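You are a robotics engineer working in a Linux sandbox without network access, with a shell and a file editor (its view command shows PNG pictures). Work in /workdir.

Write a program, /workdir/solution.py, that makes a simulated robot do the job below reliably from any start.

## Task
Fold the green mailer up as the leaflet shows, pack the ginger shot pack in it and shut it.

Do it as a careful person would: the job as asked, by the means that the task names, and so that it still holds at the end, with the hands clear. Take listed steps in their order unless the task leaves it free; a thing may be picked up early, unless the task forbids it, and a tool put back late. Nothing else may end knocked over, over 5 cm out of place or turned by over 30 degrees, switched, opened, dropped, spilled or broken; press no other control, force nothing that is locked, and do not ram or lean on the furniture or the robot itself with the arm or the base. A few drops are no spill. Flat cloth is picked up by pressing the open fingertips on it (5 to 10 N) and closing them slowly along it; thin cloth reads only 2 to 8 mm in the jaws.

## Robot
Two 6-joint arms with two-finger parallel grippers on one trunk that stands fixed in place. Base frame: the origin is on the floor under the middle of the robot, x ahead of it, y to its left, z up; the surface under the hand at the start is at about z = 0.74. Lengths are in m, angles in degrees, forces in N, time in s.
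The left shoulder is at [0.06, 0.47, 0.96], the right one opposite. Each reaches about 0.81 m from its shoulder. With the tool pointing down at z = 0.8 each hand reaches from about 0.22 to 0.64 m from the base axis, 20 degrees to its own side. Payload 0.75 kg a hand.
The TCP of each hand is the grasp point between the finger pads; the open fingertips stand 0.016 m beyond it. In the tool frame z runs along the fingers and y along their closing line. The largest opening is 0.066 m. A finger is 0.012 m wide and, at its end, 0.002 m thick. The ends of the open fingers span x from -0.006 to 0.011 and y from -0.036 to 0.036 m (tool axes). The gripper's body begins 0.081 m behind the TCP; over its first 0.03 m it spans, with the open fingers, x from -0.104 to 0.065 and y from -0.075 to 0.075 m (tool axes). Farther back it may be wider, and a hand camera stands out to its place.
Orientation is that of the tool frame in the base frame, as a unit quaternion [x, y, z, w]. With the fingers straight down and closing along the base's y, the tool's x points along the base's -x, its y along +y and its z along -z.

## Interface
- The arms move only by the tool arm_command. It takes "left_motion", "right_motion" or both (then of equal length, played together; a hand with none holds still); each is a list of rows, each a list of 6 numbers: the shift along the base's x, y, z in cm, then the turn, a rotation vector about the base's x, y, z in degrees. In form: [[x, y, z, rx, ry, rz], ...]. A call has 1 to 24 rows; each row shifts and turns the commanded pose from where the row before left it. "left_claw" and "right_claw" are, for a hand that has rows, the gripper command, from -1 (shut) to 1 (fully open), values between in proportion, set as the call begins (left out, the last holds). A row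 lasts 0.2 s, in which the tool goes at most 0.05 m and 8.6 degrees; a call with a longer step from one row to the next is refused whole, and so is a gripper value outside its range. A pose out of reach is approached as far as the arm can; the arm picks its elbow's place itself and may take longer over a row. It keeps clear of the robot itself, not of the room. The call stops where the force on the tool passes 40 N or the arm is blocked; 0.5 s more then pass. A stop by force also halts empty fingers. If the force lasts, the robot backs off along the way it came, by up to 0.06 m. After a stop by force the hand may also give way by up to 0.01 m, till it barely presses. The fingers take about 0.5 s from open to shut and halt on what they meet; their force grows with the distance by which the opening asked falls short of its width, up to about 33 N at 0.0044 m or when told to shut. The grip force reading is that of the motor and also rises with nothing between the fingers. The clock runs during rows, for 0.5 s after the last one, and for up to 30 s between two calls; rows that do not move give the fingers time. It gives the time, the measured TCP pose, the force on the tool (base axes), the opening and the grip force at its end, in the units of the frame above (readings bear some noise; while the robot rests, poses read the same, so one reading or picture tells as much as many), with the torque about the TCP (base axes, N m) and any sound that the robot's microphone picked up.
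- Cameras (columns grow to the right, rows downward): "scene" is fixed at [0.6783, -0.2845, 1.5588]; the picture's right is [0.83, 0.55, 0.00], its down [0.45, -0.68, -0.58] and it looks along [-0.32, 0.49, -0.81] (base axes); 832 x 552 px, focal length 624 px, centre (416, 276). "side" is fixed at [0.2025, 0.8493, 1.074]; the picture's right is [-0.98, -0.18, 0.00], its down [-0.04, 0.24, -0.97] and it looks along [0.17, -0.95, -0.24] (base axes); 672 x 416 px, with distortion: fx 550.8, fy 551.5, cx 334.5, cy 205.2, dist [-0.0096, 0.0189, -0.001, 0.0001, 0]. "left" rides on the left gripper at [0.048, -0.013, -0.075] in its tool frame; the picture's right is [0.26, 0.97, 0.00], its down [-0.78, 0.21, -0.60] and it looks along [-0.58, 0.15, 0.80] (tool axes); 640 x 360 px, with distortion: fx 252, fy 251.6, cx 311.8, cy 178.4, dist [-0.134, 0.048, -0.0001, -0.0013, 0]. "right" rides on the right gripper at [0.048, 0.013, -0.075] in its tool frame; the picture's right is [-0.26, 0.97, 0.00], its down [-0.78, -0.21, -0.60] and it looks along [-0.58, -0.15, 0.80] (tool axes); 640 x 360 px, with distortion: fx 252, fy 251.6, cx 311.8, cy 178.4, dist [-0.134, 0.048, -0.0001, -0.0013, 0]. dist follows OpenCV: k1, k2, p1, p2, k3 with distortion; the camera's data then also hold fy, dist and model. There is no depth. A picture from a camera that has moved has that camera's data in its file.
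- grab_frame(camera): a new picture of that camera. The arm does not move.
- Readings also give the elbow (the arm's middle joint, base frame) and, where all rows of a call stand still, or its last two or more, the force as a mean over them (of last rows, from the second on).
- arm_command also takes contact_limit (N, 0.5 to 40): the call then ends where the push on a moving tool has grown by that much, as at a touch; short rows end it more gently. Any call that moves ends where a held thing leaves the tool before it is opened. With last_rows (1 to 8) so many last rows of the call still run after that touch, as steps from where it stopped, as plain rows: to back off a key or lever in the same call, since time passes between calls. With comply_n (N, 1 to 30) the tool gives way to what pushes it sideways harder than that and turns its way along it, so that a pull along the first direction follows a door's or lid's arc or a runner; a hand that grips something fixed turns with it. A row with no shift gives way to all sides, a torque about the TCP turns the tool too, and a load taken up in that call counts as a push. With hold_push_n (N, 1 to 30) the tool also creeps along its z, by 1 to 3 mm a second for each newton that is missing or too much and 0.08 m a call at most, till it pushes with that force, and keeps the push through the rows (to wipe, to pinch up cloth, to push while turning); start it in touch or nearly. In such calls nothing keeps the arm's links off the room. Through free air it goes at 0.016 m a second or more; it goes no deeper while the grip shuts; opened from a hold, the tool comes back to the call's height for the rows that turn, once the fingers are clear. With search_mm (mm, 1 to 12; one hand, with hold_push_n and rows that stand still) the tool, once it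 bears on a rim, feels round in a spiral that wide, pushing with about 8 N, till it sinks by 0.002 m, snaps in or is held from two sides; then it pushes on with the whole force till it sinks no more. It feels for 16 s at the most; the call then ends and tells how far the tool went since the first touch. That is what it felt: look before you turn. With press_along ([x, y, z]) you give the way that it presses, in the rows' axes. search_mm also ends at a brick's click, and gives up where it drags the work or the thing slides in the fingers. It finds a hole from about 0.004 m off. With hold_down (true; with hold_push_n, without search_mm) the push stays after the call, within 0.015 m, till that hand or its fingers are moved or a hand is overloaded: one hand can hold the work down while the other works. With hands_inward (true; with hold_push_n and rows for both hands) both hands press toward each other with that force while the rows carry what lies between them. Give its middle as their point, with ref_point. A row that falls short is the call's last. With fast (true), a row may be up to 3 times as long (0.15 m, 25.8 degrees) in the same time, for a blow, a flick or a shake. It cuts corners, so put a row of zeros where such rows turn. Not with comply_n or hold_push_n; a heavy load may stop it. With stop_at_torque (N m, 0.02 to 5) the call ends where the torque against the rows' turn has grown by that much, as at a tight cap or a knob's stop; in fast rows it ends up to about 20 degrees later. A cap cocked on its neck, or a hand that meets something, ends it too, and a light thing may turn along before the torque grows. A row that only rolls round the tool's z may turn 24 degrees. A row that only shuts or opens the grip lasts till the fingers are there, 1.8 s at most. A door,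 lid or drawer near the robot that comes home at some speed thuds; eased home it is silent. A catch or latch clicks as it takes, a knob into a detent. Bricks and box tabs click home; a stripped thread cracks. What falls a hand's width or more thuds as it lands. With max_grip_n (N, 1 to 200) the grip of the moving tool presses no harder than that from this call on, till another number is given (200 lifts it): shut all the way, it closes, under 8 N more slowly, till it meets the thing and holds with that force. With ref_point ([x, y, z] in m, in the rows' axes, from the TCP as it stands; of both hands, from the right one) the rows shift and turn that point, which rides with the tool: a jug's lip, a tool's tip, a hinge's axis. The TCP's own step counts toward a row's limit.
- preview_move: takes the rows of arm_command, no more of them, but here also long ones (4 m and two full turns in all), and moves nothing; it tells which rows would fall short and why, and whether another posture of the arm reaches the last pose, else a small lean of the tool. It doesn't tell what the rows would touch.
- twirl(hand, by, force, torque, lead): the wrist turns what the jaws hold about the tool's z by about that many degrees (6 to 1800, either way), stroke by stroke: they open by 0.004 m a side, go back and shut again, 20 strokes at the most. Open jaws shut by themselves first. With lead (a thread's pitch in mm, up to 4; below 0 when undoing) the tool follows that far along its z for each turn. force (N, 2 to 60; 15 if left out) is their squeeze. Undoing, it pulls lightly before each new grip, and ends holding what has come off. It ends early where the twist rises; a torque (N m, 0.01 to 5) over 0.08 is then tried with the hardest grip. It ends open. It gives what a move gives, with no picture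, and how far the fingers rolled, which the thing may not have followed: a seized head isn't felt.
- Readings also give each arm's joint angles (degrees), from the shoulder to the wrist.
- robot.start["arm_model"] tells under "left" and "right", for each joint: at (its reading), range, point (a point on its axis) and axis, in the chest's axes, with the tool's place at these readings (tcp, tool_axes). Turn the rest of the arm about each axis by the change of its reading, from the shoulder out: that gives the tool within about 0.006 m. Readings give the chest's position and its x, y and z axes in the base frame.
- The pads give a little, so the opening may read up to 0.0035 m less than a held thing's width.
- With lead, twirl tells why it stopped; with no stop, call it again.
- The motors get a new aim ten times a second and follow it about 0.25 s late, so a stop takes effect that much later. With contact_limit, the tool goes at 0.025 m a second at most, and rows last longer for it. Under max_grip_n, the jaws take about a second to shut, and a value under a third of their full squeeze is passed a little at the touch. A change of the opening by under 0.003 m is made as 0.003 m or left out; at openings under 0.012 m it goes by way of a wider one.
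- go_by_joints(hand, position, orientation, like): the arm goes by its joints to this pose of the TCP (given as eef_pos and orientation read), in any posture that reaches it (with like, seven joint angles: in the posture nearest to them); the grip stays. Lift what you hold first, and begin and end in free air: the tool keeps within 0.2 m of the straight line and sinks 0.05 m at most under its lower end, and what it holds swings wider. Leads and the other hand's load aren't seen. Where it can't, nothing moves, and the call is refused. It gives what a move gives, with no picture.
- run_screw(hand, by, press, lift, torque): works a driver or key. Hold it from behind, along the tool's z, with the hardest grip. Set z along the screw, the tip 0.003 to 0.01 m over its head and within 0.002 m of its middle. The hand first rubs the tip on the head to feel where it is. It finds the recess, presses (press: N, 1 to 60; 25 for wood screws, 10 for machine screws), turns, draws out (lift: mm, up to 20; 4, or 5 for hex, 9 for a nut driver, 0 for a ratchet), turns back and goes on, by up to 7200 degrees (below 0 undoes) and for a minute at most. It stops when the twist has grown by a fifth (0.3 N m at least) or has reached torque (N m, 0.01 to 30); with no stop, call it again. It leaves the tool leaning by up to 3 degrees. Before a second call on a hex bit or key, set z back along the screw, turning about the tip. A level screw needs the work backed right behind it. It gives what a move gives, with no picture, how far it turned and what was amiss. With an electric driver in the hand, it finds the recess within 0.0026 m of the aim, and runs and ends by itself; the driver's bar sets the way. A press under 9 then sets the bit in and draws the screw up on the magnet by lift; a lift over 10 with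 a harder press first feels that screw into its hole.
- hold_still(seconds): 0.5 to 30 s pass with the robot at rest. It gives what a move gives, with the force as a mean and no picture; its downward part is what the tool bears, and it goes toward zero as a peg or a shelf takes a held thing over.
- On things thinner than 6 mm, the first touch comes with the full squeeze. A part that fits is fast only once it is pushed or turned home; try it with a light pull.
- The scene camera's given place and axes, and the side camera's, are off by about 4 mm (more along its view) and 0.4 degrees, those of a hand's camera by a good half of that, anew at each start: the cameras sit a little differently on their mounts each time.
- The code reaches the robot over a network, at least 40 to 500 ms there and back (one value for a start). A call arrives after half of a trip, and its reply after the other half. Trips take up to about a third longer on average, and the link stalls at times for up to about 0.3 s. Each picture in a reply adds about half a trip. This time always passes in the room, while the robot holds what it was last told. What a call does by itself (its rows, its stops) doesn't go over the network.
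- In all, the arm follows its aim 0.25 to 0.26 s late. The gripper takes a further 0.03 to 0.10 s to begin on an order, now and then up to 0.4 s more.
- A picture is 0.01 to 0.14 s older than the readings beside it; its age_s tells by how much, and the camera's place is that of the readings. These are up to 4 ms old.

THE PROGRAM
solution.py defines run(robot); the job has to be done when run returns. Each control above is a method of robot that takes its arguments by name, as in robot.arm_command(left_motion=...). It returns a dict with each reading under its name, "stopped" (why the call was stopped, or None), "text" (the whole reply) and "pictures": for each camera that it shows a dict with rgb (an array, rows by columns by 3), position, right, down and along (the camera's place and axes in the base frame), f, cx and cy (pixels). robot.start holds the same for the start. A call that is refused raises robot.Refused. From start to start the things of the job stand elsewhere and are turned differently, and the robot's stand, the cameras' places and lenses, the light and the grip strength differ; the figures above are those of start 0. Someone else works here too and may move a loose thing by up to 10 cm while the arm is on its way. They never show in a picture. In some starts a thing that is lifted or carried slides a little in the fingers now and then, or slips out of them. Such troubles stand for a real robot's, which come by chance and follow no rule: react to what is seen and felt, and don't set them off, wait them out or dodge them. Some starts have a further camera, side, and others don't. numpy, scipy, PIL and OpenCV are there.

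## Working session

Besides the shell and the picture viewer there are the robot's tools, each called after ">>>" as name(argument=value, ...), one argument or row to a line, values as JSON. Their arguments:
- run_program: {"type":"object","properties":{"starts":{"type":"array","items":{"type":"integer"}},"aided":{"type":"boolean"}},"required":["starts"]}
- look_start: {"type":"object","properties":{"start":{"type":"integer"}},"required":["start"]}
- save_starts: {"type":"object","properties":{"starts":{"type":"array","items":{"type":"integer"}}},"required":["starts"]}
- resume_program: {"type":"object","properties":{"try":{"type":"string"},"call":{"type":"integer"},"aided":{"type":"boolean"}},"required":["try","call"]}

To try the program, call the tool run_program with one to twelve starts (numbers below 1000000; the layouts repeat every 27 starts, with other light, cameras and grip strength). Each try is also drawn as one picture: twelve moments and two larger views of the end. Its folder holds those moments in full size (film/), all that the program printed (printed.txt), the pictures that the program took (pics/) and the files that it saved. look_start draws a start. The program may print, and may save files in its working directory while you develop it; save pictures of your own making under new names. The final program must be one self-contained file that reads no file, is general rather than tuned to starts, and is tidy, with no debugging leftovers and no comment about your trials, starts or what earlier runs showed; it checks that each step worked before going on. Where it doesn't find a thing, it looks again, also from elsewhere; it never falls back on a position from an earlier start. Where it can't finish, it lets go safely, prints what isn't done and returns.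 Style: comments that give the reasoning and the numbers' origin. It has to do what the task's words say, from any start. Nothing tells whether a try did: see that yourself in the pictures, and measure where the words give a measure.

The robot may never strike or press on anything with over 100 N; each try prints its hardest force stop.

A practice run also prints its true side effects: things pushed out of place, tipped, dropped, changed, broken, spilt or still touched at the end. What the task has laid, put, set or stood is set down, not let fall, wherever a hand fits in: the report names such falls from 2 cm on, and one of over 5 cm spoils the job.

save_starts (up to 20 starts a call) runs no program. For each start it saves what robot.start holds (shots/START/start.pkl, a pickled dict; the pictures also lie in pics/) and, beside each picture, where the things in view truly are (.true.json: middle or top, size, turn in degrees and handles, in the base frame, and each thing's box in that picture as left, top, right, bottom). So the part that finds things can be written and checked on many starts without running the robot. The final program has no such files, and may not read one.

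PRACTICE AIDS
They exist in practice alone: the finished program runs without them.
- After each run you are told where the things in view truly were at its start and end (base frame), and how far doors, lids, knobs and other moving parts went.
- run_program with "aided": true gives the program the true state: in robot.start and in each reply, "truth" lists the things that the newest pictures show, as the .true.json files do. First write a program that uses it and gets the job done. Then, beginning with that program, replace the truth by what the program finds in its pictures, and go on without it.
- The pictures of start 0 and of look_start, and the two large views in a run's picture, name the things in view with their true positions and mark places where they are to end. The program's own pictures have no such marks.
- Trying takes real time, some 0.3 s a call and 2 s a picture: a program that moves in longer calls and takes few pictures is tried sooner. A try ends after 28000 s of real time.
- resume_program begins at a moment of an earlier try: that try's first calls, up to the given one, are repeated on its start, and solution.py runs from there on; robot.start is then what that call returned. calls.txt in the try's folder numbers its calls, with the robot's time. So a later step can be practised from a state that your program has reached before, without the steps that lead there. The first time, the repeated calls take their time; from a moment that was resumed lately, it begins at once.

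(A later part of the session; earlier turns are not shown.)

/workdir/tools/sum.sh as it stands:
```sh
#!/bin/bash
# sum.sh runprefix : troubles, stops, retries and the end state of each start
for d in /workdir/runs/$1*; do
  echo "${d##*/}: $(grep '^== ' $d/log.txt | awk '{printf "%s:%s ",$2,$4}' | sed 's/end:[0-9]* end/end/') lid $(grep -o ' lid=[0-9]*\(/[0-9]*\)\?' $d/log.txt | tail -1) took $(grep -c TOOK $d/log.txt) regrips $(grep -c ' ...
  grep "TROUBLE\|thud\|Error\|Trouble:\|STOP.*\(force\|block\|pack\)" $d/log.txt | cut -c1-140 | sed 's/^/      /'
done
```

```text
truly, at the start (base frame, m): green mailer middle [0.339, 0.064, 0.741], turned -102.0 degrees; ginger shot pack middle [0.549, -0.167, 0.758], turned -60.0 degrees; green mailer inside top [0.343, 0.063, 0.743], turned -102.0 degrees; green mailer right inner wall middle [0.303, -0.099, 0.741], turned to 0.0 degrees (shut 90.0, open 0.0); green mailer right wall top middle [0.309, -0.073, 0.741], turned to 0.0 degrees (shut 90.0, open 0.0); green mailer right outer wall middle [0.315, -0.046, 0.741], turned to 0.0 degrees (shut 90.0, open 0.0); green mailer right back ear middle [0.39, -0.057, 0.741], turned to 0.0 degrees (shut 90.0, open 0.0); green mailer right front ear middle [0.243, -0.025, 0.741], turned to -0.0 degrees (shut 90.0, open 0.0); green mailer right lid wing middle [0.468, -0.061, 0.741], turned to 0.0 degrees (shut 90.0, open 0.0); green mailer left outer wall middle [0.364, 0.174, 0.741], turned to -0.0 degrees (shut 90.0, open 0.0); green mailer left front ear middle [0.289, 0.185, 0.741], turned to -0.0 degrees (shut 90.0, open 0.0); kale wad middle [0.431, -0.3, 0.764], turned -85.0 degrees; pineapple cube middle [0.36, -0.325, 0.764], turned -111.0 degrees; green mailer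 left wall top middle [0.37, 0.201, 0.741], turned to 0.0 degrees (shut 90.0, open 0.0); green mailer front wall middle [0.265, 0.08, 0.741], turned to 0.0 degrees (shut 90.0, open 0.0); green mailer back wall middle [0.414, 0.047, 0.741], turned to -0.0 degrees (shut 90.0, open 0.0)
truly, at the end (base frame, m): green mailer middle [0.354, 0.0, 0.741], turned -93.0 degrees; ginger shot pack middle [0.357, -0.001, 0.761], turned -92.0 degrees; green mailer inside top [0.358, 0.0, 0.743], turned -93.0 degrees; green mailer left wall top middle [0.359, 0.085, 0.789], turned to 93.8 degrees (shut 90.0, open 0.0); green mailer right wall top middle [0.35, -0.085, 0.789], turned to 92.2 degrees (shut 90.0, open 0.0); pineapple cube middle [0.36, -0.325, 0.764], turned -111.0 degrees; green mailer left outer wall middle [0.359, 0.089, 0.766], turned to 89.4 degrees (shut 90.0, open 0.0); green mailer left front ear middle [0.329, 0.087, 0.764], turned to 89.4 degrees (shut 90.0, open 0.0); green mailer right outer wall middle [0.349, -0.088, 0.766], turned to 89.4 degrees (shut 90.0, open 0.0); kale wad middle [0.431, -0.3, 0.764], turned -85.0 degrees; green mailer left inner wall middle [0.359, 0.082, 0.765], turned to 85.3 degrees (shut 90.0, open 0.0); green mailer left lid wing middle [0.359, 0.074, 0.77], turned to 101.9 degrees (shut 90.0, open 0.0); green mailer right inner wall middle [0.35, -0.081, 0.766], turned to 86.9 degrees (shut 90.0, open 0.0); green mailer right front ear middle [0.319, -0.083, 0.764], turned to 89.4 degrees (shut 90.0, open 0.0); green mailer right back ear middle [0.379, -0.086, 0.764], turned to 89.5 degrees (shut 90.0, open 0.0); green mailer left back ear middle [0.389, 0.084, 0.764], turned to 89.5 degrees (shut 90.0, open 0.0)
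truly, parts that move: green mailer right inner wall turns from 90 (shut) to 0 (open) degrees: 0 at the start, 0 to 99.5 on the way, 86.9 at the end; green mailer right wall top turns from 90 (shut) to 0 (open) degrees: 0 at the start, -0.2 to 99.5 on the way, 92.2 at the end; green mailer right outer wall turns from 90 (shut) to 0 (open) degrees: 0 at the start, 0 to 90.6 on the way, 89.4 at the end; green mailer right back ear turns from 90 (shut) to 0 (open) degrees: 0 at the start, -25.2 to 151.4 on the way, 89.5 at the end; green mailer right front ear turns from 90 (shut) to 0 (open) degrees: -0 at the start, -13 to 148.4 on the way, 89.4 at the end; green mailer right lid wing turns from 90 (shut) to 0 (open) degrees: 0 at the start, 0 to 172 on the way, 103.4 at the end; green mailer left outer wall turns from 90 (shut) to 0 (open) degrees: -0 at the start, -1.3 to 90.6 on the way, 89.4 at the end; green mailer left front ear turns from 90 (shut) to 0 (open) degrees: -0 at the start, -13 to 141.3 on the way, 89.4 at the end

start 181: the program ran to its end; ended at 1151 s after 656 calls; force stops 0; side effects: none; picture: runs/077_start181/film.png
truly, at the start (base frame, m): green mailer middle [0.396, 0.204, 0.741], turned -75.0 degrees; ginger shot pack middle [0.509, -0.064, 0.758], turned 122.0 degrees; green mailer inside top [0.4, 0.205, 0.743], turned -75.0 degrees; green mailer left inner wall middle [0.352, 0.364, 0.741], turned to 0.0 degrees (shut 90.0, open 0.0); green mailer left wall top middle [0.359, 0.338, 0.741], turned to 0.0 degrees (shut 90.0, open 0.0); green mailer left back ear middle [0.44, 0.327, 0.741], turned to 0.0 degrees (shut 90.0, open 0.0); green mailer left outer wall middle [0.366, 0.312, 0.741], turned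 to -0.0 degrees (shut 90.0, open 0.0); green mailer left lid wing middle [0.518, 0.335, 0.741], turned to 0.0 degrees (shut 90.0, open 0.0); green mailer left front ear middle [0.295, 0.287, 0.741], turned to -0.0 degrees (shut 90.0, open 0.0); green mailer back wall middle [0.47, 0.224, 0.741], turned to -0.0 degrees (shut 90.0, open 0.0); green mailer right front ear middle [0.352, 0.08, 0.741], turned to -0.0 degrees (shut 90.0, open 0.0); green mailer lid middle [0.542, 0.244, 0.741], turned to -0.0 degrees (shut 90.0, open 0.0); green mailer front wall middle [0.323, 0.183, 0.741], turned to 0.0 degrees (shut 90.0, open 0.0); green mailer right inner wall middle [0.441, 0.043, 0.741], turned to 0.0 degrees (shut 90.0, open 0.0); green mailer right wall top middle [0.433, 0.069, 0.741], turned to 0.0 degrees (shut 90.0, open 0.0); mould lid middle [0.51, 0.669, 0.748], turned -90.0 degrees
truly, at the end (base frame, m): green mailer middle [0.36, 0.006, 0.741], turned -94.0 degrees; ginger shot pack middle [0.356, 0.007, 0.761], turned -93.0 degrees; green mailer inside top [0.364, 0.006, 0.743], turned -94.0 degrees; pineapple cube middle [0.409, -0.225, 0.764], turned -111.0 degrees; green mailer right wall top middle [0.354, -0.079, 0.789], turned to 93.4 degrees (shut 90.0, open 0.0); green mailer left wall top middle [0.366, 0.091, 0.79], turned to 86.2 degrees (shut 90.0, open 0.0); pineapple cube middle [0.405, -0.285, 0.764], turned -97.0 degrees; green mailer right outer wall middle [0.353, -0.082, 0.766], turned to 89.4 degrees (shut 90.0, open 0.0); green mailer left outer wall middle [0.366, 0.095, 0.766], turned to 89.4 degrees (shut 90.0, open 0.0); green mailer left front ear middle [0.336, 0.094, 0.764], turned to 89.4 degrees (shut 90.0, open 0.0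); green mailer right inner wall middle [0.354, -0.075, 0.765], turned to 85.7 degrees (shut 90.0, open 0.0); green mailer right back ear middle [0.383, -0.081, 0.764], turned to 89.5 degrees (shut 90.0, open 0.0); green mailer left inner wall middle [0.366, 0.088, 0.766], turned to 92.9 degrees (shut 90.0, open 0.0); green mailer right front ear middle [0.323, -0.076, 0.764], turned to 89.4 degrees (shut 90.0, open 0.0); green mailer right lid wing middle [0.354, -0.066, 0.77], turned to 103.2 degrees (shut 90.0, open 0.0); kale wad middle [0.48, -0.2, 0.764], turned -85.0 degrees
truly, parts that move: green mailer left inner wall turns from 90 (shut) to 0 (open) degrees: 0 at the start, 0 to 108.4 on the way, 92.9 at the end; green mailer left wall top turns from 90 (shut) to 0 (open) degrees: 0 at the start, 0 to 99.6 on the way, 86.2 at the end; green mailer left back ear turns from 90 (shut) to 0 (open) degrees: 0 at the start, -12.2 to 146.8 on the way, 89.5 at the end; green mailer left outer wall turns from 90 (shut) to 0 (open) degrees: -0 at the start, -0 to 90.6 on the way, 89.4 at the end; green mailer left lid wing turns from 90 (shut) to 0 (open) degrees: 0 at the start, 0 to 172 on the way, 101.4 at the end; green mailer left front ear turns from 90 (shut) to 0 (open) degrees: -0 at the start, -10.1 to 147.4 on the way, 89.4 at the end; green mailer back wall turns from 90 (shut) to 0 (open) degrees: -0 at the start, -0 to 141.9 on the way, 91.3 at the end; green mailer right front ear turns from 90 (shut) to 0 (open) degrees: -0 at the start, -10.1 to 149.2 on the way, 89.4 at the end

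start 184: the program ran to its end; ended at 1134 s after 631 calls; force stops 0; side effects: none; picture: runs/077_start184/film.png
truly, at the start (base frame, m): green mailer middle [0.4, 0.157, 0.741], turned -63.0 degrees; ginger shot pack middle [0.391, -0.134, 0.758], turned -171.0 degrees; green mailer inside top [0.403, 0.159, 0.743], turned -63.0 degrees; green mailer left outer wall middle [0.349, 0.257, 0.741], turned to -0.0 degrees (shut 90.0, open 0.0); green mailer left wall top middle [0.337, 0.282, 0.741], turned to 0.0 degrees (shut 90.0, open 0.0); green mailer left back ear middle [0.419, 0.287, 0.741], turned to 0.0 degrees (shut 90.0, open 0.0); green mailer left inner wall middle [0.325, 0.306, 0.741], turned to 0.0 degrees (shut 90.0, open 0.0); green mailer left front ear middle [0.285, 0.219, 0.741], turned to -0.0 degrees (shut 90.0, open 0.0); green mailer back wall middle [0.468, 0.191, 0.741], turned to -0.0 degrees (shut 90.0, open 0.0); green mailer left lid wing middle [0.494, 0.309, 0.741], turned to 0.0 degrees (shut 90.0, open 0.0); green mailer front wall middle [0.332, 0.123, 0.741], turned to 0.0 degrees (shut 90.0, open 0.0); green mailer lid middle [0.535, 0.225, 0.741], turned to -0.0 degrees (shut 90.0, open 0.0); green mailer right outer wall middle [0.45, 0.056, 0.741], turned to -0.0 degrees (shut 90.0, open 0.0); green mailer right back ear middle [0.515, 0.094, 0.741], turned to 0.0 degrees (shut 90.0, open 0.0); green mailer tuck flap middle [0.599, 0.256, 0.741], turned to 0.0 degrees (shut 90.0, open 0.0); green mailer right front ear middle [0.381, 0.027, 0.741], turned to -0.0 degrees (shut 90.0, open 0.0)
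truly, at the end (base frame, m): green mailer middle [0.37, 0.004, 0.741], turned -97.0 degrees; ginger shot pack middle [0.372, 0.005, 0.761], turned -97.0 degrees; green mailer inside top [0.374, 0.004, 0.743], turned -97.0 degrees; pineapple cube middle [0.36, -0.275, 0.764], turned -111.0 degrees; kale wad middle [0.431, -0.25, 0.764], turned -85.0 degrees; green mailer right wall top middle [0.36, -0.08, 0.789], turned to 94.3 degrees (shut 90.0, open 0.0); green mailer left wall top middle [0.38, 0.089, 0.789], turned to 91.1 degrees (shut 90.0, open 0.0); green mailer right outer wall middle [0.359, -0.084, 0.766], turned to 89.4 degrees (shut 90.0, open 0.0); green mailer left front ear middle [0.349, 0.093, 0.764], turned to 89.4 degrees (shut 90.0, open 0.0); green mailer left outer wall middle [0.38, 0.092, 0.766], turned to 89.4 degrees (shut 90.0, open 0.0); kale wad middle [0.427, -0.307, 0.764], turned -98.0 degrees; green mailer right back ear middle [0.389, -0.084, 0.763], turned to 89.5 degrees (shut 90.0, open 0.0); green mailer right inner wall middle [0.36, -0.076, 0.765], turned to 84.8 degrees (shut 90.0, open 0.0); green mailer left inner wall middle [0.379, 0.085, 0.766], turned to 88.1 degrees (shut 90.0, open 0.0); green mailer right lid wing middle [0.361, -0.068, 0.77], turned to 103.4 degrees (shut 90.0, open 0.0); green mailer left lid wing middle [0.378, 0.078, 0.77], turned to 101.5 degrees (shut 90.0, open 0.0)
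truly, parts that move: green mailer left outer wall turns from 90 (shut) to 0 (open) degrees: -0 at the start, -0 to 90.6 on the way, 89.4 at the end; green mailer left wall top turns from 90 (shut) to 0 (open) degrees: 0 at the start, 0 to 98.7 on the way, 91.1 at the end; green mailer left back ear turns from 90 (shut) to 0 (open) degrees: 0 at the start, -12.6 to 147 on the way, 89.5 at the end; green mailer left inner wall turns from 90 (shut) to 0 (open) degrees: 0 at the start, 0 to 109.7 on the way, 88.1 at the end; green mailer left front ear turns from 90 (shut) to 0 (open) degrees: -0 at the start, -13.4 to 145.4 on the way, 89.4 at the end; green mailer back wall turns from 90 (shut) to 0 (open) degrees: -0 at the start, -0 to 142.1 on the way, 91.5 at the end; green mailer left lid wing turns from 90 (shut) to 0 (open) degrees: 0 at the start, 0 to 172 on the way, 101.5 at the end; green mailer front wall turns from 90 (shut) to 0 (open) degrees: 0 at the start, 0 to 140.9 on the way, 89 at the end

start 187: the program ran to its end; ended at 1282 s after 656 calls; force stops 0; side effects: none; picture: runs/077_start187/film.png
truly, at the start (base frame, m): green mailer middle [0.284, 0.126, 0.741], turned -80.0 degrees; ginger shot pack middle [0.513, -0.018, 0.758], turned 21.0 degrees; green mailer inside top [0.288, 0.127, 0.743], turned -80.0 degrees; green mailer right inner wall middle [0.314, -0.037, 0.741], turned to 0.0 degrees (shut 90.0, open 0.0); green mailer right wall top middle [0.309, -0.011, 0.741], turned to 0.0 degrees (shut 90.0, open 0.0); green mailer right outer wall middle [0.304, 0.016, 0.741], turned to 0.0 degrees (shut 90.0, open 0.0); green mailer right front ear middle [0.23, 0.007, 0.741], turned to -0.0 degrees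 (shut 90.0, open 0.0); green mailer right back ear middle [0.377, 0.034, 0.741], turned to 0.0 degrees (shut 90.0, open 0.0); green mailer left back ear middle [0.339, 0.246, 0.741], turned to 0.0 degrees (shut 90.0, open 0.0); green mailer left lid wing middle [0.417, 0.247, 0.741], turned to 0.0 degrees (shut 90.0, open 0.0); green mailer left outer wall middle [0.264, 0.237, 0.741], turned to -0.0 degrees (shut 90.0, open 0.0); green mailer left wall top middle [0.259, 0.264, 0.741], turned to 0.0 degrees (shut 90.0, open 0.0); green mailer left inner wall middle [0.254, 0.29, 0.741], turned to 0.0 degrees (shut 90.0, open 0.0); green mailer back wall middle [0.36, 0.14, 0.741], turned to -0.0 degrees (shut 90.0, open 0.0); pineapple cube middle [0.36, -0.225, 0.764], turned -111.0 degrees; green mailer front wall middle [0.209, 0.113, 0.741], turned to 0.0 degrees (shut 90.0, open 0.0)
truly, at the end (base frame, m): green mailer middle [0.352, -0.003, 0.741], turned -94.0 degrees; ginger shot pack middle [0.355, -0.004, 0.761], turned 86.0 degrees; green mailer inside top [0.356, -0.003, 0.743], turned -94.0 degrees; pineapple cube middle [0.36, -0.225, 0.764], turned -111.0 degrees; pineapple cube middle [0.355, -0.285, 0.764], turned -97.0 degrees; kale wad middle [0.433, -0.192, 0.764], turned -85.0 degrees; green mailer right wall top middle [0.346, -0.088, 0.789], turned to 94.3 degrees (shut 90.0, open 0.0); green mailer left wall top middle [0.359, 0.082, 0.79], turned to 86.1 degrees (shut 90.0, open 0.0); kale wad middle [0.427, -0.257, 0.764], turned -98.0 degrees; small chopping board middle [0.395, -0.285, 0.746], turned -90.0 degrees; green mailer right outer wall middle [0.346, -0.091, 0.766], turned to 89.4 degrees (shut 90.0, open 0.0); green mailer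 left outer wall middle [0.359, 0.086, 0.766], turned to 89.4 degrees (shut 90.0, open 0.0); green mailer left front ear middle [0.329, 0.084, 0.764], turned to 89.4 degrees (shut 90.0, open 0.0); green mailer left inner wall middle [0.359, 0.078, 0.766], turned to 93.0 degrees (shut 90.0, open 0.0); green mailer right inner wall middle [0.346, -0.084, 0.765], turned to 84.9 degrees (shut 90.0, open 0.0); green mailer right back ear middle [0.375, -0.09, 0.764], turned to 89.5 degrees (shut 90.0, open 0.0)
truly, parts that move: green mailer right inner wall turns from 90 (shut) to 0 (open) degrees: 0 at the start, 0 to 99.9 on the way, 84.9 at the end; green mailer right wall top turns from 90 (shut) to 0 (open) degrees: 0 at the start, -0.1 to 98.7 on the way, 94.3 at the end; green mailer right outer wall turns from 90 (shut) to 0 (open) degrees: 0 at the start, 0 to 90.6 on the way, 89.4 at the end; green mailer right front ear turns from 90 (shut) to 0 (open) degrees: -0 at the start, -8 to 143.9 on the way, 89.4 at the end; green mailer right back ear turns from 90 (shut) to 0 (open) degrees: 0 at the start, -28 to 151.4 on the way, 89.5 at the end; green mailer left back ear turns from 90 (shut) to 0 (open) degrees: 0 at the start, -28 to 148.8 on the way, 89.5 at the end; green mailer left lid wing turns from 90 (shut) to 0 (open) degrees: 0 at the start, 0 to 172 on the way, 102.2 at the end; green mailer left outer wall turns from 90 (shut) to 0 (open) degrees: -0 at the start, -1.3 to 90.6 on the way, 89.4 at the end
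```

```bash
cd /workdir; tools/sum.sh 077
```

```text
077_start163: 0:34 1:108 2:155 3:203 4:252 5:308 6:348 7:431 8:523 9:546 10:575 11:608 12:634 end:634  lid  lid=88/91 took 2 regrips 1
077_start165: 0:34 1:109 2:156 3:193 4:226 5:282 6:322 7:404 8:496 9:519 10:548 11:581 12:607 end:607  lid  lid=90/92 took 2 regrips 1
077_start166: 0:34 1:100 2:169 3:217 4:258 5:322 6:370 7:461 8:580 end:806  lid  lid=1 took 0 regrips 0
      TROUBLE 631 Trouble('the pack could not be gripped')
      TROUBLE 689 Trouble('the pack could not be gripped')
      TROUBLE 743 Trouble('the pack could not be gripped')
      TROUBLE 797 Trouble('the pack could not be gripped')
      main.Trouble: putting the pack in did not succeed
077_start167: 0:34 1:91 2:138 3:175 4:208 5:276 6:324 7:407 8:520 9:553 10:582 11:615 12:641 end:641  lid  lid=87/91 took 1 regrips 2
077_start168: 0:34 1:108 2:155 3:192 4:225 5:281 6:321 7:404 8:496 9:518 10:547 11:580 12:606 end:606  lid  lid=87/92 took 2 regrips 1
077_start170: 0:34 1:108 2:155 3:192 4:225 5:281 6:321 7:403 8:514 9:537 10:566 11:599 12:625 end:625  lid  lid=88/91 took 2 regrips 1
077_start171: 0:35 1:109 2:156 3:204 4:237 5:293 6:333 7:416 8:523 9:546 10:575 11:608 12:634 end:634  lid  lid=89/91 took 2 regrips 1
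077_start172: end:97  lid  took 0 regrips 0
      main.Trouble: the cameras could not be calibrated
077_start175: 0:34 1:108 2:155 3:208 4:241 5:297 6:337 7:419 8:511 9:534 10:563 11:596 12:622 end:622  lid  lid=89/91 took 2 regrips 1
077_start181: 0:34 1:121 2:190 3:238 4:271 5:327 6:367 7:450 8:545 9:568 10:597 11:630 12:656 end:656  lid  lid=88/91 took 2 regrips 1
077_start184: 0:34 1:112 2:159 3:196 4:229 5:285 6:325 7:407 8:520 9:543 10:572 11:605 12:631 end:631  lid  lid=89/91 took 2 regrips 1
077_start187: 0:34 1:121 2:179 3:227 4:260 5:316 6:356 7:453 8:545 9:568 10:597 11:630 12:656 end:656  lid  lid=88/91 took 2 regrips 1
```

```bash
cd /workdir; ls; ls runs | tail -30; wc -l src/*; cat src/p5_setup*
```

```text
calib.pkl
pics
runs
shots
solution.py
src
start0
tools
view
073_start115
073_start119
073_start120
073_start122
073_start123
073_start124
073_start125
073_start126
073_start128
073_start129
074_start124
074_start128
074_start129
074_start131
074_start132
074_start134
075_start128
076_start134
077_start163
077_start165
077_start166
077_start167
077_start168
077_start170
077_start171
077_start172
077_start175
077_start181
077_start184
077_start187
  199 src/p1_geometry.py
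  203 src/p2_arm.py
  311 src/p3_vision.py
  193 src/p4_worker.py
  287 src/p5_setup.py
  615 src/p6_folds.py
  117 src/p7_job.py
 1925 total
# ---------------------------------------------------------------- getting ready

# The mailer's working places as (x, y, turn), all within reach of both arms. Turned by 35 degrees,
# the left hand gets behind the lid. The ears need room before the trunk, the lid a nearer place.
FOR_WALLS, FOR_SIDES, FOR_LID = vec(350, 80, 35), vec(415, 50, 0), vec(355, 2, 1)

# The hand's leans and rolls for the calibration pictures span those of the work.
FIRST_SURVEY = [(0, 15, 90), (22, 22, 150), (0, 15, 250), (-12, 35, 170), (-15, 5, 30)]
SECOND_SURVEY = [(0, 45, 90), (20, 12, 70), (0, 0, 130), (-15, 10, 200), (10, 25, 270), (0, 42, 180), (-10, 22, 10)]

HELD = dict(carrying=True, touching=True)       # options of a move with the pack in the hand


def between(a, b, step=(10, 10, 3)):
    """The places on the way from a to b."""
    return np.linspace(a, b, int(np.abs((b - a) / step).max()) + 2)[1:]


class Preparer(Worker):
    """Finds the things, calibrates, and lays blank and pack out for the work."""

    def __init__(self, robot):
        super().__init__(robot)
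        self.pack = None                # its x, y and heading
        self.packed = False
        self.for_walls = FOR_WALLS
        self.locked = set()             # the side walls that have been pressed home

    def find_blank(self):
        """Look from both sides with all cameras; if that fails, from further places."""
        for x, y, half in ((330, 30, 290), (400, 130, 200), (330, -70, 200)):
            frame = Mailer().at((x, y, 0))
            self.swing({hand: self.at(hand, (0, half, 215), tool(0, 15, 90), frame=frame) for hand in SIDE},
                       opening=FULL)
            views = [self.picture(name) for name in (LEFT, RIGHT, "scene")]
            # The blank looks much the same turned by a third, so each sixth of a turn has its own search.
            found = [find_mailer(views, Mailer().at((380, 50, turn)), (200, 330, 30)) for turn in range(-180, 180, 60)]
            self.mailer = max(found, key=lambda mailer: sum(view.votes(mailer) for view in views) @ (1, -2))
            if doubt(views, self.mailer) < 0.25:
                return
        raise Trouble("the mailer is not to be seen")

    def survey_pose(self, hand, R):
        """Hold the hand 10 cm up with the blank in the part of its picture that the fingers leave free."""
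        frame = self.mailer.at((max(self.mailer.pose[0], 320), self.mailer.pose[1], 0))
        sight, camera = R @ vec(-0.37, 0, 0.93), R @ vec(45, 0, -91)
        point = vec(30, 50, 0) + sight * (100 + camera[2]) / sight[2] - camera
        poses = (self.at(hand, point + heading(115) * nearer, R, frame=frame) for nearer in range(0, 181, 30))
        return next((pose for pose in poses if self.reaches(hand, [pose])), None)

    def calibrate(self, leans):
        """Take pictures of the blank with each hand; begin again if it has been moved meanwhile."""
        calibration = self.calibration
        for _ in range(3):
            before, kept = calibration.values(), list(calibration.samples)
            calibration.blanks.append(self.mailer.pose)
            self.swing({hand: self.post(hand) for hand in SIDE}, opening=FULL)
            calibration.add(self.picture("scene"))
            for hand in SIDE:
                for pose in filter(None, (self.survey_pose(hand, tool(*lean)) for lean in leans)):
                    self.swing({hand: pose})
                    calibration.add(self.picture(hand))
                self.swing({hand: self.post(hand)})
                calibration.add(self.picture(hand))
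            calibration.solve()
            new = [sample.view.name for sample in calibration.samples if sample.blank == len(calibration.blanks) - 1]
            if min(new.count(hand) for hand in SIDE) >= len(leans) - 1:
                self.mailer = self.mailer.at(calibration.blanks[-1])
                return self.look()
            calibration.samples = kept
            calibration.adopt(before)
            self.find_blank()
        raise Trouble("the cameras could not be calibrated")

    def find_pack(self):
        """Search the newest pictures; then turn the right hand's camera all round at its post, and higher up."""
        self.pack = find_pack(self.views, (470, -100), (270, 380))
        for height, x_heading in ((0, 150), (0, 215), (0, 280), (0, 20), (70, 120), (70, 190), (70, 260), (70, 40)):
            if self.pack is not None:
                return
            p, R, _ = self.post(RIGHT, self.at(RIGHT, NO_FORCE, tool(0, 10, x_heading), frame=Mailer()).R)
            self.swing({RIGHT: Pose(p + UP * height, R, NO_FORCE)})
            self.views = [self.picture(RIGHT), self.picture("scene")]
            self.swing({RIGHT: self.post(RIGHT)})
            self.pack = find_pack(self.views, (470, -100), (270, 380))
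        if self.pack is None:
            raise Trouble("the pack is not to be seen")

    def pack_pose(self, pack, R, height):
        """The right hand over the middle of the pack; R is in the pack's axes."""
        R = yaw(pack[2]) @ R
        return Pose(vec(*pack[:2], TABLE + height) - R @ TIP, R, NO_FORCE)

    def from_shoulder(self, pack):
        """The heading from the pack to the right shoulder, and the pack headed with its nearer end."""
        away = self.arms[RIGHT].points[0, :2] - pack[:2]
        toward = deg(np.arctan2(away[1], away[0]))
        return toward, vec(*pack[:2], toward + wrap(pack[2] - toward, 180))

    def pack_grasp(self, pack, mailer):
        """The most upright way to take the pack across its width: its place, and the hand's axes in it.

        The wrist leans towards the shoulder to reach farther, and the gripper has to clear this mailer.
        """
        toward, pack = self.from_shoulder(pack)
        across = np.sign(toward - pack[2])
        for along, side in ((0, 0), (8, 0), (16, 0), (8, 4), (16, 4), (24, 0), (24, 5), (16, 9), (32, 5), (32, 10)):
            R = tool(along, side * across, 0)
            poses = [self.pack_pose(pack, R, z) for z in (23, 50, 90)]
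            if self.reaches(RIGHT, poses[:2], spare=15) and self.clears(poses, mailer):
                return pack, R
        return None, None

    def pull_pack(self):
        """Draw the pack nearer under the fingertips, by its near end so that it swings into line."""
        toward, pack = self.from_shoulder(self.pack)
        spot = vec(*pack[:2], TABLE + PACK_SIZE[2]) + heading(pack[2]) * 30

        def at(R, nearer, z, push=0):
            lowest = leading(R, -UP, tip_corners())
            return Pose(spot + heading(toward) * nearer + UP * z - R @ lowest, R, (heading(toward) * 0.3 - UP) * push)

        leans = (yaw(toward) @ tool(lean, 0, 0) for lean in (16, 28, 40, 48))
        R = next((R for R in leans if self.reaches(RIGHT, [at(R, 0, 0), at(R, 0, 25)], spare=10)), None)
        if R is None:
            raise Trouble("the pack lies out of reach")
        self.enter(RIGHT, at(R, 50, 90), at(R, 0, 25), opening=0)
        self.move(RIGHT, at(R, 0, 6), at(R, 0, 0, 6), step=4)
        self.move(RIGHT, at(R, 55, 0, 6), step=8)
        self.move(RIGHT, at(R, 55, 20), at(R, 65, 90))

    def take_pack(self):
        """Grip the pack, with a last look from right above it.

        Gives the hand's axes in the pack's, and how far beyond the fingertips its middle lies along it.
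        """
        for _ in range(5):
            pack, R = self.pack_grasp(self.pack, self.mailer)
            if pack is None:
                self.pull_pack()
            else:
                nearer = pack + heading(pack[2]) * 35
                self.enter(RIGHT, self.pack_pose(nearer, R, 130), self.pack_pose(nearer, R, 90), opening=FULL)
                seen = find_pack([self.picture(RIGHT)], pack[:2], (50, 50))
                if seen is not None and norm(seen[:2] - pack[:2]) < 30 and abs(wrap(seen[2] - pack[2], 180)) < 15:
                    self.pack = pack = vec(*seen[:2], pack[2] + wrap(seen[2] - pack[2], 180))
                    self.move(RIGHT, self.pack_pose(pack, R, 50))
                    self.move(RIGHT, self.pack_pose(pack, R, 23), step=8)
                    # 10 N holds the pack without denting the carton.
                    self.grip(RIGHT, 0, still=8, max_grip_n=10)
                    if abs(self.arms[RIGHT].opening - PACK_SIZE[1]) < 6:
                        p, axes = self.arms[RIGHT].true(self.arms[RIGHT].q)
                        return R, (vec(*pack[:2], 0) - p - axes @ TIP) @ heading(pack[2])
                    self.grip(RIGHT, FULL, max_grip_n=200)
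                self.move(RIGHT, self.pack_pose(pack, R, 60), self.pack_pose(nearer, R, 130), step=25)
            self.leave(RIGHT)
            self.look()
            self.find_pack()
        raise Trouble("the pack could not be gripped")

    def work_area(self):
        """Where card and right hand have still to pass lower than the pack is high."""
        def slide(mailer, goal):
            return [mailer.at(pose) for pose in between(mailer.pose, goal, (30, 30, 9))]

        def zone(place, x0, x1, width):
            points = np.array([(x, -y, 0) for x in np.linspace(x0, x1, 15) for y in np.linspace(0, width, 18)])
            return points @ yaw(place[2]).T + vec(*place[:2], 0)

        places, zones = [self.mailer], [zone(FOR_LID, -70, 90, 100)]
        if self.mailer["front"] < 60:
            zones.append(zone(self.for_walls, -160, -100, 70))
        if self.mailer["back"] < 60:
            places += slide(self.mailer, self.for_walls)
            places.append(Mailer(places[-1].state))
            places[-1]["front"] = places[-1]["back"] = 90
        if self.mailer["right front ear"] < 60:
            zones += [zone(FOR_SIDES, -110, 35, 150), zone(FOR_SIDES, 35, 105, 180)]
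        if RIGHT not in self.locked:
            places += slide(places[-1], FOR_SIDES)
            zones.append(zone(FOR_SIDES, -30, 35, 250))
        else:
            places += slide(self.mailer, FOR_LID)
        return cKDTree(np.vstack([place.points() for place in places] + zones)[:, :2])

    def clutter(self):
        """Points of the table that no camera sees bare, or where one sees another thing."""
        cells = np.array([(x, y, TABLE) for x in range(180, 700, 6) for y in range(-420, 200, 6)], float)
        bare, taken = np.zeros(len(cells), bool), np.zeros(len(cells), bool)
        for view in self.views:
            ours = view.cover(self.mailer.faces(view.position)) | pack_cover(view, self.pack)
            ours = cv2.dilate(ours, np.ones((13, 13), np.uint8)) > 0
            other = (((view.card != 0) & ~view.wood) | view.yellow) & ~ours
            taken |= view.sample(cv2.erode(other.astype(np.uint8), np.ones((3, 3), np.uint8)), cells) > 0
            bare |= view.sample(view.wood | ours, cells) > 0
        return cKDTree(cells[taken | ~bare, :2])

    def parking_place(self):
        """None if the pack may stay; else a near place out of the way with most room round it."""
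        outline, work_area = pack_points(15)[::3, :2], self.work_area()
        box = Mailer().at(FOR_LID)
        for name in ("front", "back", "left outer", "right outer", "left top", "right top", "left inner", "right inner"):
            box[name] = 90

        def room(tree, places):
            return vec(*[tree.query(place[:2] + outline @ yaw(place[2])[:2, :2].T)[0].min() for place in places])

        if room(work_area, [self.pack])[0] > 12 and self.pack_grasp(self.pack, box)[0] is not None:
            return None
        places = np.array([(x, y, turn) for x in range(264, 580, 12) for y in range(-300, 0, 12)
                           for turn in range(-225, -45, 15)], float)
        places = places[room(work_area, places) > 22]
        score = np.minimum(room(self.clutter(), places), 55) - 0.06 * norm(places[:, :2] - self.pack[:2], axis=1)
        for place in places[np.argsort(-score)[:300]]:
            poses = [self.pack_pose(place, tool(0, 0, 0), z) for z in (23, 70)]
            if self.reaches(RIGHT, poses, spare=-5) and self.clears(poses, self.mailer) and self.clears(poses, box):
                return place
        raise Trouble("there is no room to put the pack aside")

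    def park_pack(self, place):
        """Carry the pack aside 45 mm over the table: clear of low things, and no great height to fall from."""
        R, _ = self.take_pack()
        self.move(RIGHT, self.pack_pose(self.pack, R, 45), self.pack_pose(self.pack, R, 70), step=9, **HELD)
        self.move(RIGHT, self.pack_pose(place, R, 70), step=20, **HELD)
        self.move(RIGHT, self.pack_pose(place, R, 33), step=10, **HELD)
        self.move(RIGHT, self.pack_pose(place, R, 23)._replace(force=-2 * UP), step=4, **HELD)
        self.release_pack(FULL)
        self.move(RIGHT, self.pack_pose(place, R, 50), self.pack_pose(place, R, 130), step=20)
        self.leave(RIGHT)
        self.look()

    def release_pack(self, opening):
        self.arms[RIGHT].trail = []
        self.grip(RIGHT, opening, max_grip_n=200)

    def drag_blank(self, goal, push=18):
        """Slide the blank under two fingertips: they grip the card better than the table does, but creep by a tenth."""
        start = self.mailer.pose
        whole = vec(*(goal - start)[:2], np.clip(wrap(goal[2] - start[2]), -70, 70)) * 1.1

        def press(hand, spot, lean, pose, z, force=0):
            R = yaw(-pose[2] * SIDE[hand]) @ tool(*heading(110)[:2] * lean, 150)
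            return self.at(hand, (*spot, z), R, leading(R, -UP, tip_corners()), -UP * force, self.mailer.at(pose))

        def choose(hand, goal):
            for lean in (5, 16, 28):
                for spot in ((0, 115), (0, 165), (77, 108), (150, 90)):
                    poses = [press(hand, spot, lean, pose, 3) for pose in (start, (start + goal) / 2, goal)]
                    if self.reaches(hand, poses) and min(pose.p[0] for pose in poses) > 255:
                        return spot, lean
            return None

        # Where no pair of spots stays in reach all the way, a part of the way is gone.
        for goal in (start + whole * share for share in (1, 0.6, 0.35)):
            chosen = {hand: choose(hand, goal) for hand in SIDE}
            if all(chosen.values()):
                break
        else:
            raise Trouble("the blank lies out of reach")
        way = [start, *between(start, goal)]

        def both(pose, z, force=0):
            return {hand: [press(hand, *chosen[hand], pose, z, force)] for hand in SIDE}

        self.swing({hand: poses[0] for hand, poses in both(start, 70).items()}, opening=0)
        self.look()
        if norm(self.mailer.pose - start) < 6:
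            self.move_together(both(start, 18))
            self.move_together(both(start, 7), step=6)
            self.move_together(both(start, 3, push), step=3)
            paths = {hand: [press(hand, *chosen[hand], pose, 3, push) for pose in way] for hand in SIDE}
            # The table's friction, about 0.35 of the push, is asked for too.
            self.move_together({hand: [b._replace(force=b.force + (b.p - a.p) / max(norm(b.p - a.p), 2) * push * 0.35)
                                       for a, b in zip(path, path[1:])] for hand, path in paths.items()})
            self.mailer = self.mailer.at(goal)
            self.move_together({hand: both(goal, 13)[hand] + both(goal, 70)[hand] for hand in SIDE})
        self.swing({hand: self.post(hand) for hand in SIDE}, opening=FULL)
        self.look(shift=10)

    def get_ready(self):
        self.find_blank()
        self.calibrate(FIRST_SURVEY)
        self.mailer["base"] = wrap(self.mailer["base"])
        # The table may end not far before a blank that lies far out, so that stays about as far out.
        self.for_walls = vec(np.clip(self.mailer.pose[0] - 20, FOR_WALLS[0], 380), *FOR_WALLS[1:])
```

```bash
cd /workdir; grep -nE "PACK|TOOK|TROUBLE|PARK" runs/077_start166/log.txt | head -40; echo ----; cat runs/077_start172/log.txt | cut -c1-220 | head -120
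```

```text
19:PACK 568,-270,27 err -1.3,-0.6,-0.4
33:PACK 570,-271,26 err 1.1,-1.8,-1.2
59:PACK 622,-301,-64 err 55.7,-35.1,88.5
113:PACK 564,-262,26 err -2.1,3.7,-1.5
157:PACK 566,-266,27 err 0.0,-0.0,-0.3
181:PACK 623,-305,-65 err 56.9,-38.6,87.8
198:PACK 566,-266,26 err 0.3,0.2,-1.1
234:PACK 567,-265,27 err 0.4,0.5,-0.5
270:PACK 566,-265,26 err 0.3,0.5,-0.8
346:PACK 566,-265,26 err 0.3,0.5,-0.8
361:PACK 364,-428,-71 err -202.4,-162.1,81.8
439:PACK 583,-300,-56 err 16.6,-34.3,-82.5
446:PACK 590,-296,-58 err 24.3,-30.4,-85.5
453:PACK 589,-297,-58 err 23.3,-31.0,-85.5
460:PACK 582,-301,-56 err 15.7,-34.6,-83.2
469:PACK 360,-427,-75 err -206.6,-161.3,78.4
476:PACK 589,-297,-57 err 23.0,-31.4,-83.6
477:TROUBLE 631 Trouble('the pack could not be gripped')
485:PACK 590,-297,-54 err 24.3,-30.8,-81.0
492:PACK 581,-301,-56 err 15.3,-35.2,-82.5
499:PACK 578,-302,-57 err 12.0,-36.5,-84.4
508:PACK 365,-428,-70 err -201.3,-162.2,82.5
515:PACK 587,-298,-57 err 20.8,-32.3,-83.7
522:PACK 587,-299,-59 err 20.4,-32.9,-85.8
523:TROUBLE 689 Trouble('the pack could not be gripped')
531:PACK 581,-301,-57 err 15.3,-35.1,-84.0
538:PACK 578,-303,-57 err 11.7,-36.7,-84.0
545:PACK 580,-301,-58 err 14.3,-35.2,-84.8
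552:PACK 586,-298,-58 err 20.3,-32.5,-84.8
559:PACK 589,-297,-57 err 22.4,-31.5,-84.0
566:PACK 583,-300,-57 err 16.8,-34.1,-83.7
567:TROUBLE 743 Trouble('the pack could not be gripped')
575:PACK 580,-301,-57 err 14.3,-35.2,-84.0
582:PACK 578,-302,-56 err 12.2,-36.1,-83.3
589:PACK 592,-296,-62 err 25.8,-30.4,-88.8
596:PACK 578,-302,-57 err 11.9,-36.3,-83.7
603:PACK 579,-302,-57 err 12.5,-35.9,-84.3
610:PACK 591,-296,-60 err 25.1,-30.5,-87.0
611:TROUBLE 797 Trouble('the pack could not be gripped')
----
  1 find_blank:939 l(-9,279,214) e(1,-1,-1) w66/0 r(-9,300,212) e(0,-1,-3) w66/0 | -14,63,21
  5 calibrate:963 l(68,195,134) e(-1,2,-1) w66/0 r(-89,187,136) e(-1,1,1) w66/0 | -6,16,-1
. 7 calibrate:967 l(73,94,100) e(2,-0,0) w66/0 | -6,16,-1
. 9 calibrate:967 l(77,85,99) e(-2,0,-2) w66/0 | -6,16,-1
  11 calibrate:967 l(40,35,104) e(3,-2,4) w66/0 | -6,16,-1
. 13 calibrate:967 l(12,139,100) e(0,-2,0) w66/0 | -6,16,-1
. 16 calibrate:967 l(57,60,99) e(1,3,-1) w66/0 | -6,16,-1
. 18 calibrate:969 l(68,192,134) e(-1,-1,-1) w66/0 | -6,16,-1
. 20 calibrate:967 r(-15,115,101) e(1,-2,1) w66/0 | -6,16,-1
. 22 calibrate:967 r(-6,117,98) e(-2,0,-2) w66/0 | -6,16,-1
. 24 calibrate:967 r(-1,53,100) e(-1,1,-0) w66/0 | -6,16,-1
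. 28 calibrate:967 r(1,79,102) e(1,-1,2) w66/0 | -6,16,-1
. 30 calibrate:969 r(-88,185,134) e(-0,-1,-1) w66/0 | -6,16,-1
. 32 find_blank:939 l(81,217,214) e(1,1,-1) w66/0 r(-140,322,214) e(1,2,-1) w66/0 | -6,16,-1
. 36 calibrate:963 l(71,193,135) e(2,-0,-0) w66/0 r(-90,184,135) e(-3,-2,-0) w66/0 | -7,15,-1
. 38 calibrate:967 l(69,93,100) e(-3,-1,0) w66/0 | -7,15,-1
. 40 calibrate:967 l(79,87,100) e(-0,1,0) w66/0 | -7,15,-1
. 42 calibrate:967 l(37,36,104) e(0,-1,4) w66/0 | -7,14,-1
. 44 calibrate:967 l(11,140,99) e(-1,-2,-1) w66/0 | -7,14,-1
. 47 calibrate:967 l(60,57,103) e(4,0,2) w66/0 | -7,14,-1
. 49 calibrate:969 l(69,193,136) e(-0,-0,1) w66/0 | -7,15,-1
. 51 calibrate:967 r(-15,118,101) e(1,1,1) w66/0 | -7,14,-1
. 53 calibrate:967 r(-3,117,101) e(1,1,1) w66/0 | -7,14,-1
. 55 calibrate:967 r(-0,52,100) e(-0,0,0) w66/0 | -7,14,-1
. 59 calibrate:967 r(-1,81,101) e(-0,1,1) w66/0 | -7,14,-1
. 61 calibrate:969 r(-88,183,135) e(-0,-2,-0) w66/0 | -7,15,-1
. 63 find_blank:939 l(82,213,215) e(2,-1,0) w66/0 r(-143,323,213) e(-1,1,-2) w66/0 | -7,14,-1
  67 calibrate:963 l(68,194,134) e(-2,1,-1) w66/0 r(-89,183,137) e(-1,-3,2) w66/0 | -6,16,-1
. 69 calibrate:967 l(73,93,99) e(1,-1,-1) w66/0 | -6,16,-1
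. 71 calibrate:967 l(78,87,99) e(-2,1,-1) w66/0 | -6,16,-1
. 73 calibrate:967 l(37,36,103) e(-0,-1,3) w66/0 | -6,16,-1
. 75 calibrate:967 l(12,139,101) e(1,-3,1) w66/0 | -6,16,-1
. 78 calibrate:967 l(54,56,101) e(-2,-0,1) w66/0 | -6,16,-1
. 80 calibrate:969 l(70,192,138) e(1,-1,3) w66/0 | -6,16,-1
. 82 calibrate:967 r(-14,119,100) e(2,2,-0) w66/0 | -6,16,-1
. 84 calibrate:967 r(-4,117,98) e(-0,0,-2) w66/0 | -6,16,-1
. 86 calibrate:967 r(-1,54,101) e(-1,2,1) w66/0 | -6,16,-1
. 90 calibrate:967 r(1,79,103) e(1,-1,3) w66/0 | -6,16,-1
. 92 calibrate:969 r(-89,184,133) e(-1,-2,-2) w66/0 | -6,16,-1
. 94 find_blank:939 l(81,215,213) e(0,-1,-2) w66/0 r(-141,320,214) e(1,-1,-1) w66/0 | -6,16,-1
Traceback (most recent call last):
  File "/workdir/tools/dev.py", line 110, in run_dev
    if first<0: j.get_ready()
                ~~~~~~~~~~~^^
  File "/workdir/tools/main.py", line 1188, in get_ready
    self.calibrate(FIRST_SURVEY)
    ~~~~~~~~~~~~~~^^^^^^^^^^^^^^
  File "/workdir/tools/dev.py", line 87, in calibrate
    super().calibrate(leans);c=s.calibration
    ~~~~~~~~~~~~~~~~~^^^^^^^
  File "/workdir/tools/main.py", line 979, in calibrate
    raise Trouble("the cameras could not be calibrated")
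main.Trouble: the cameras could not be calibrated

== end call 97 clock 190 real 195
```

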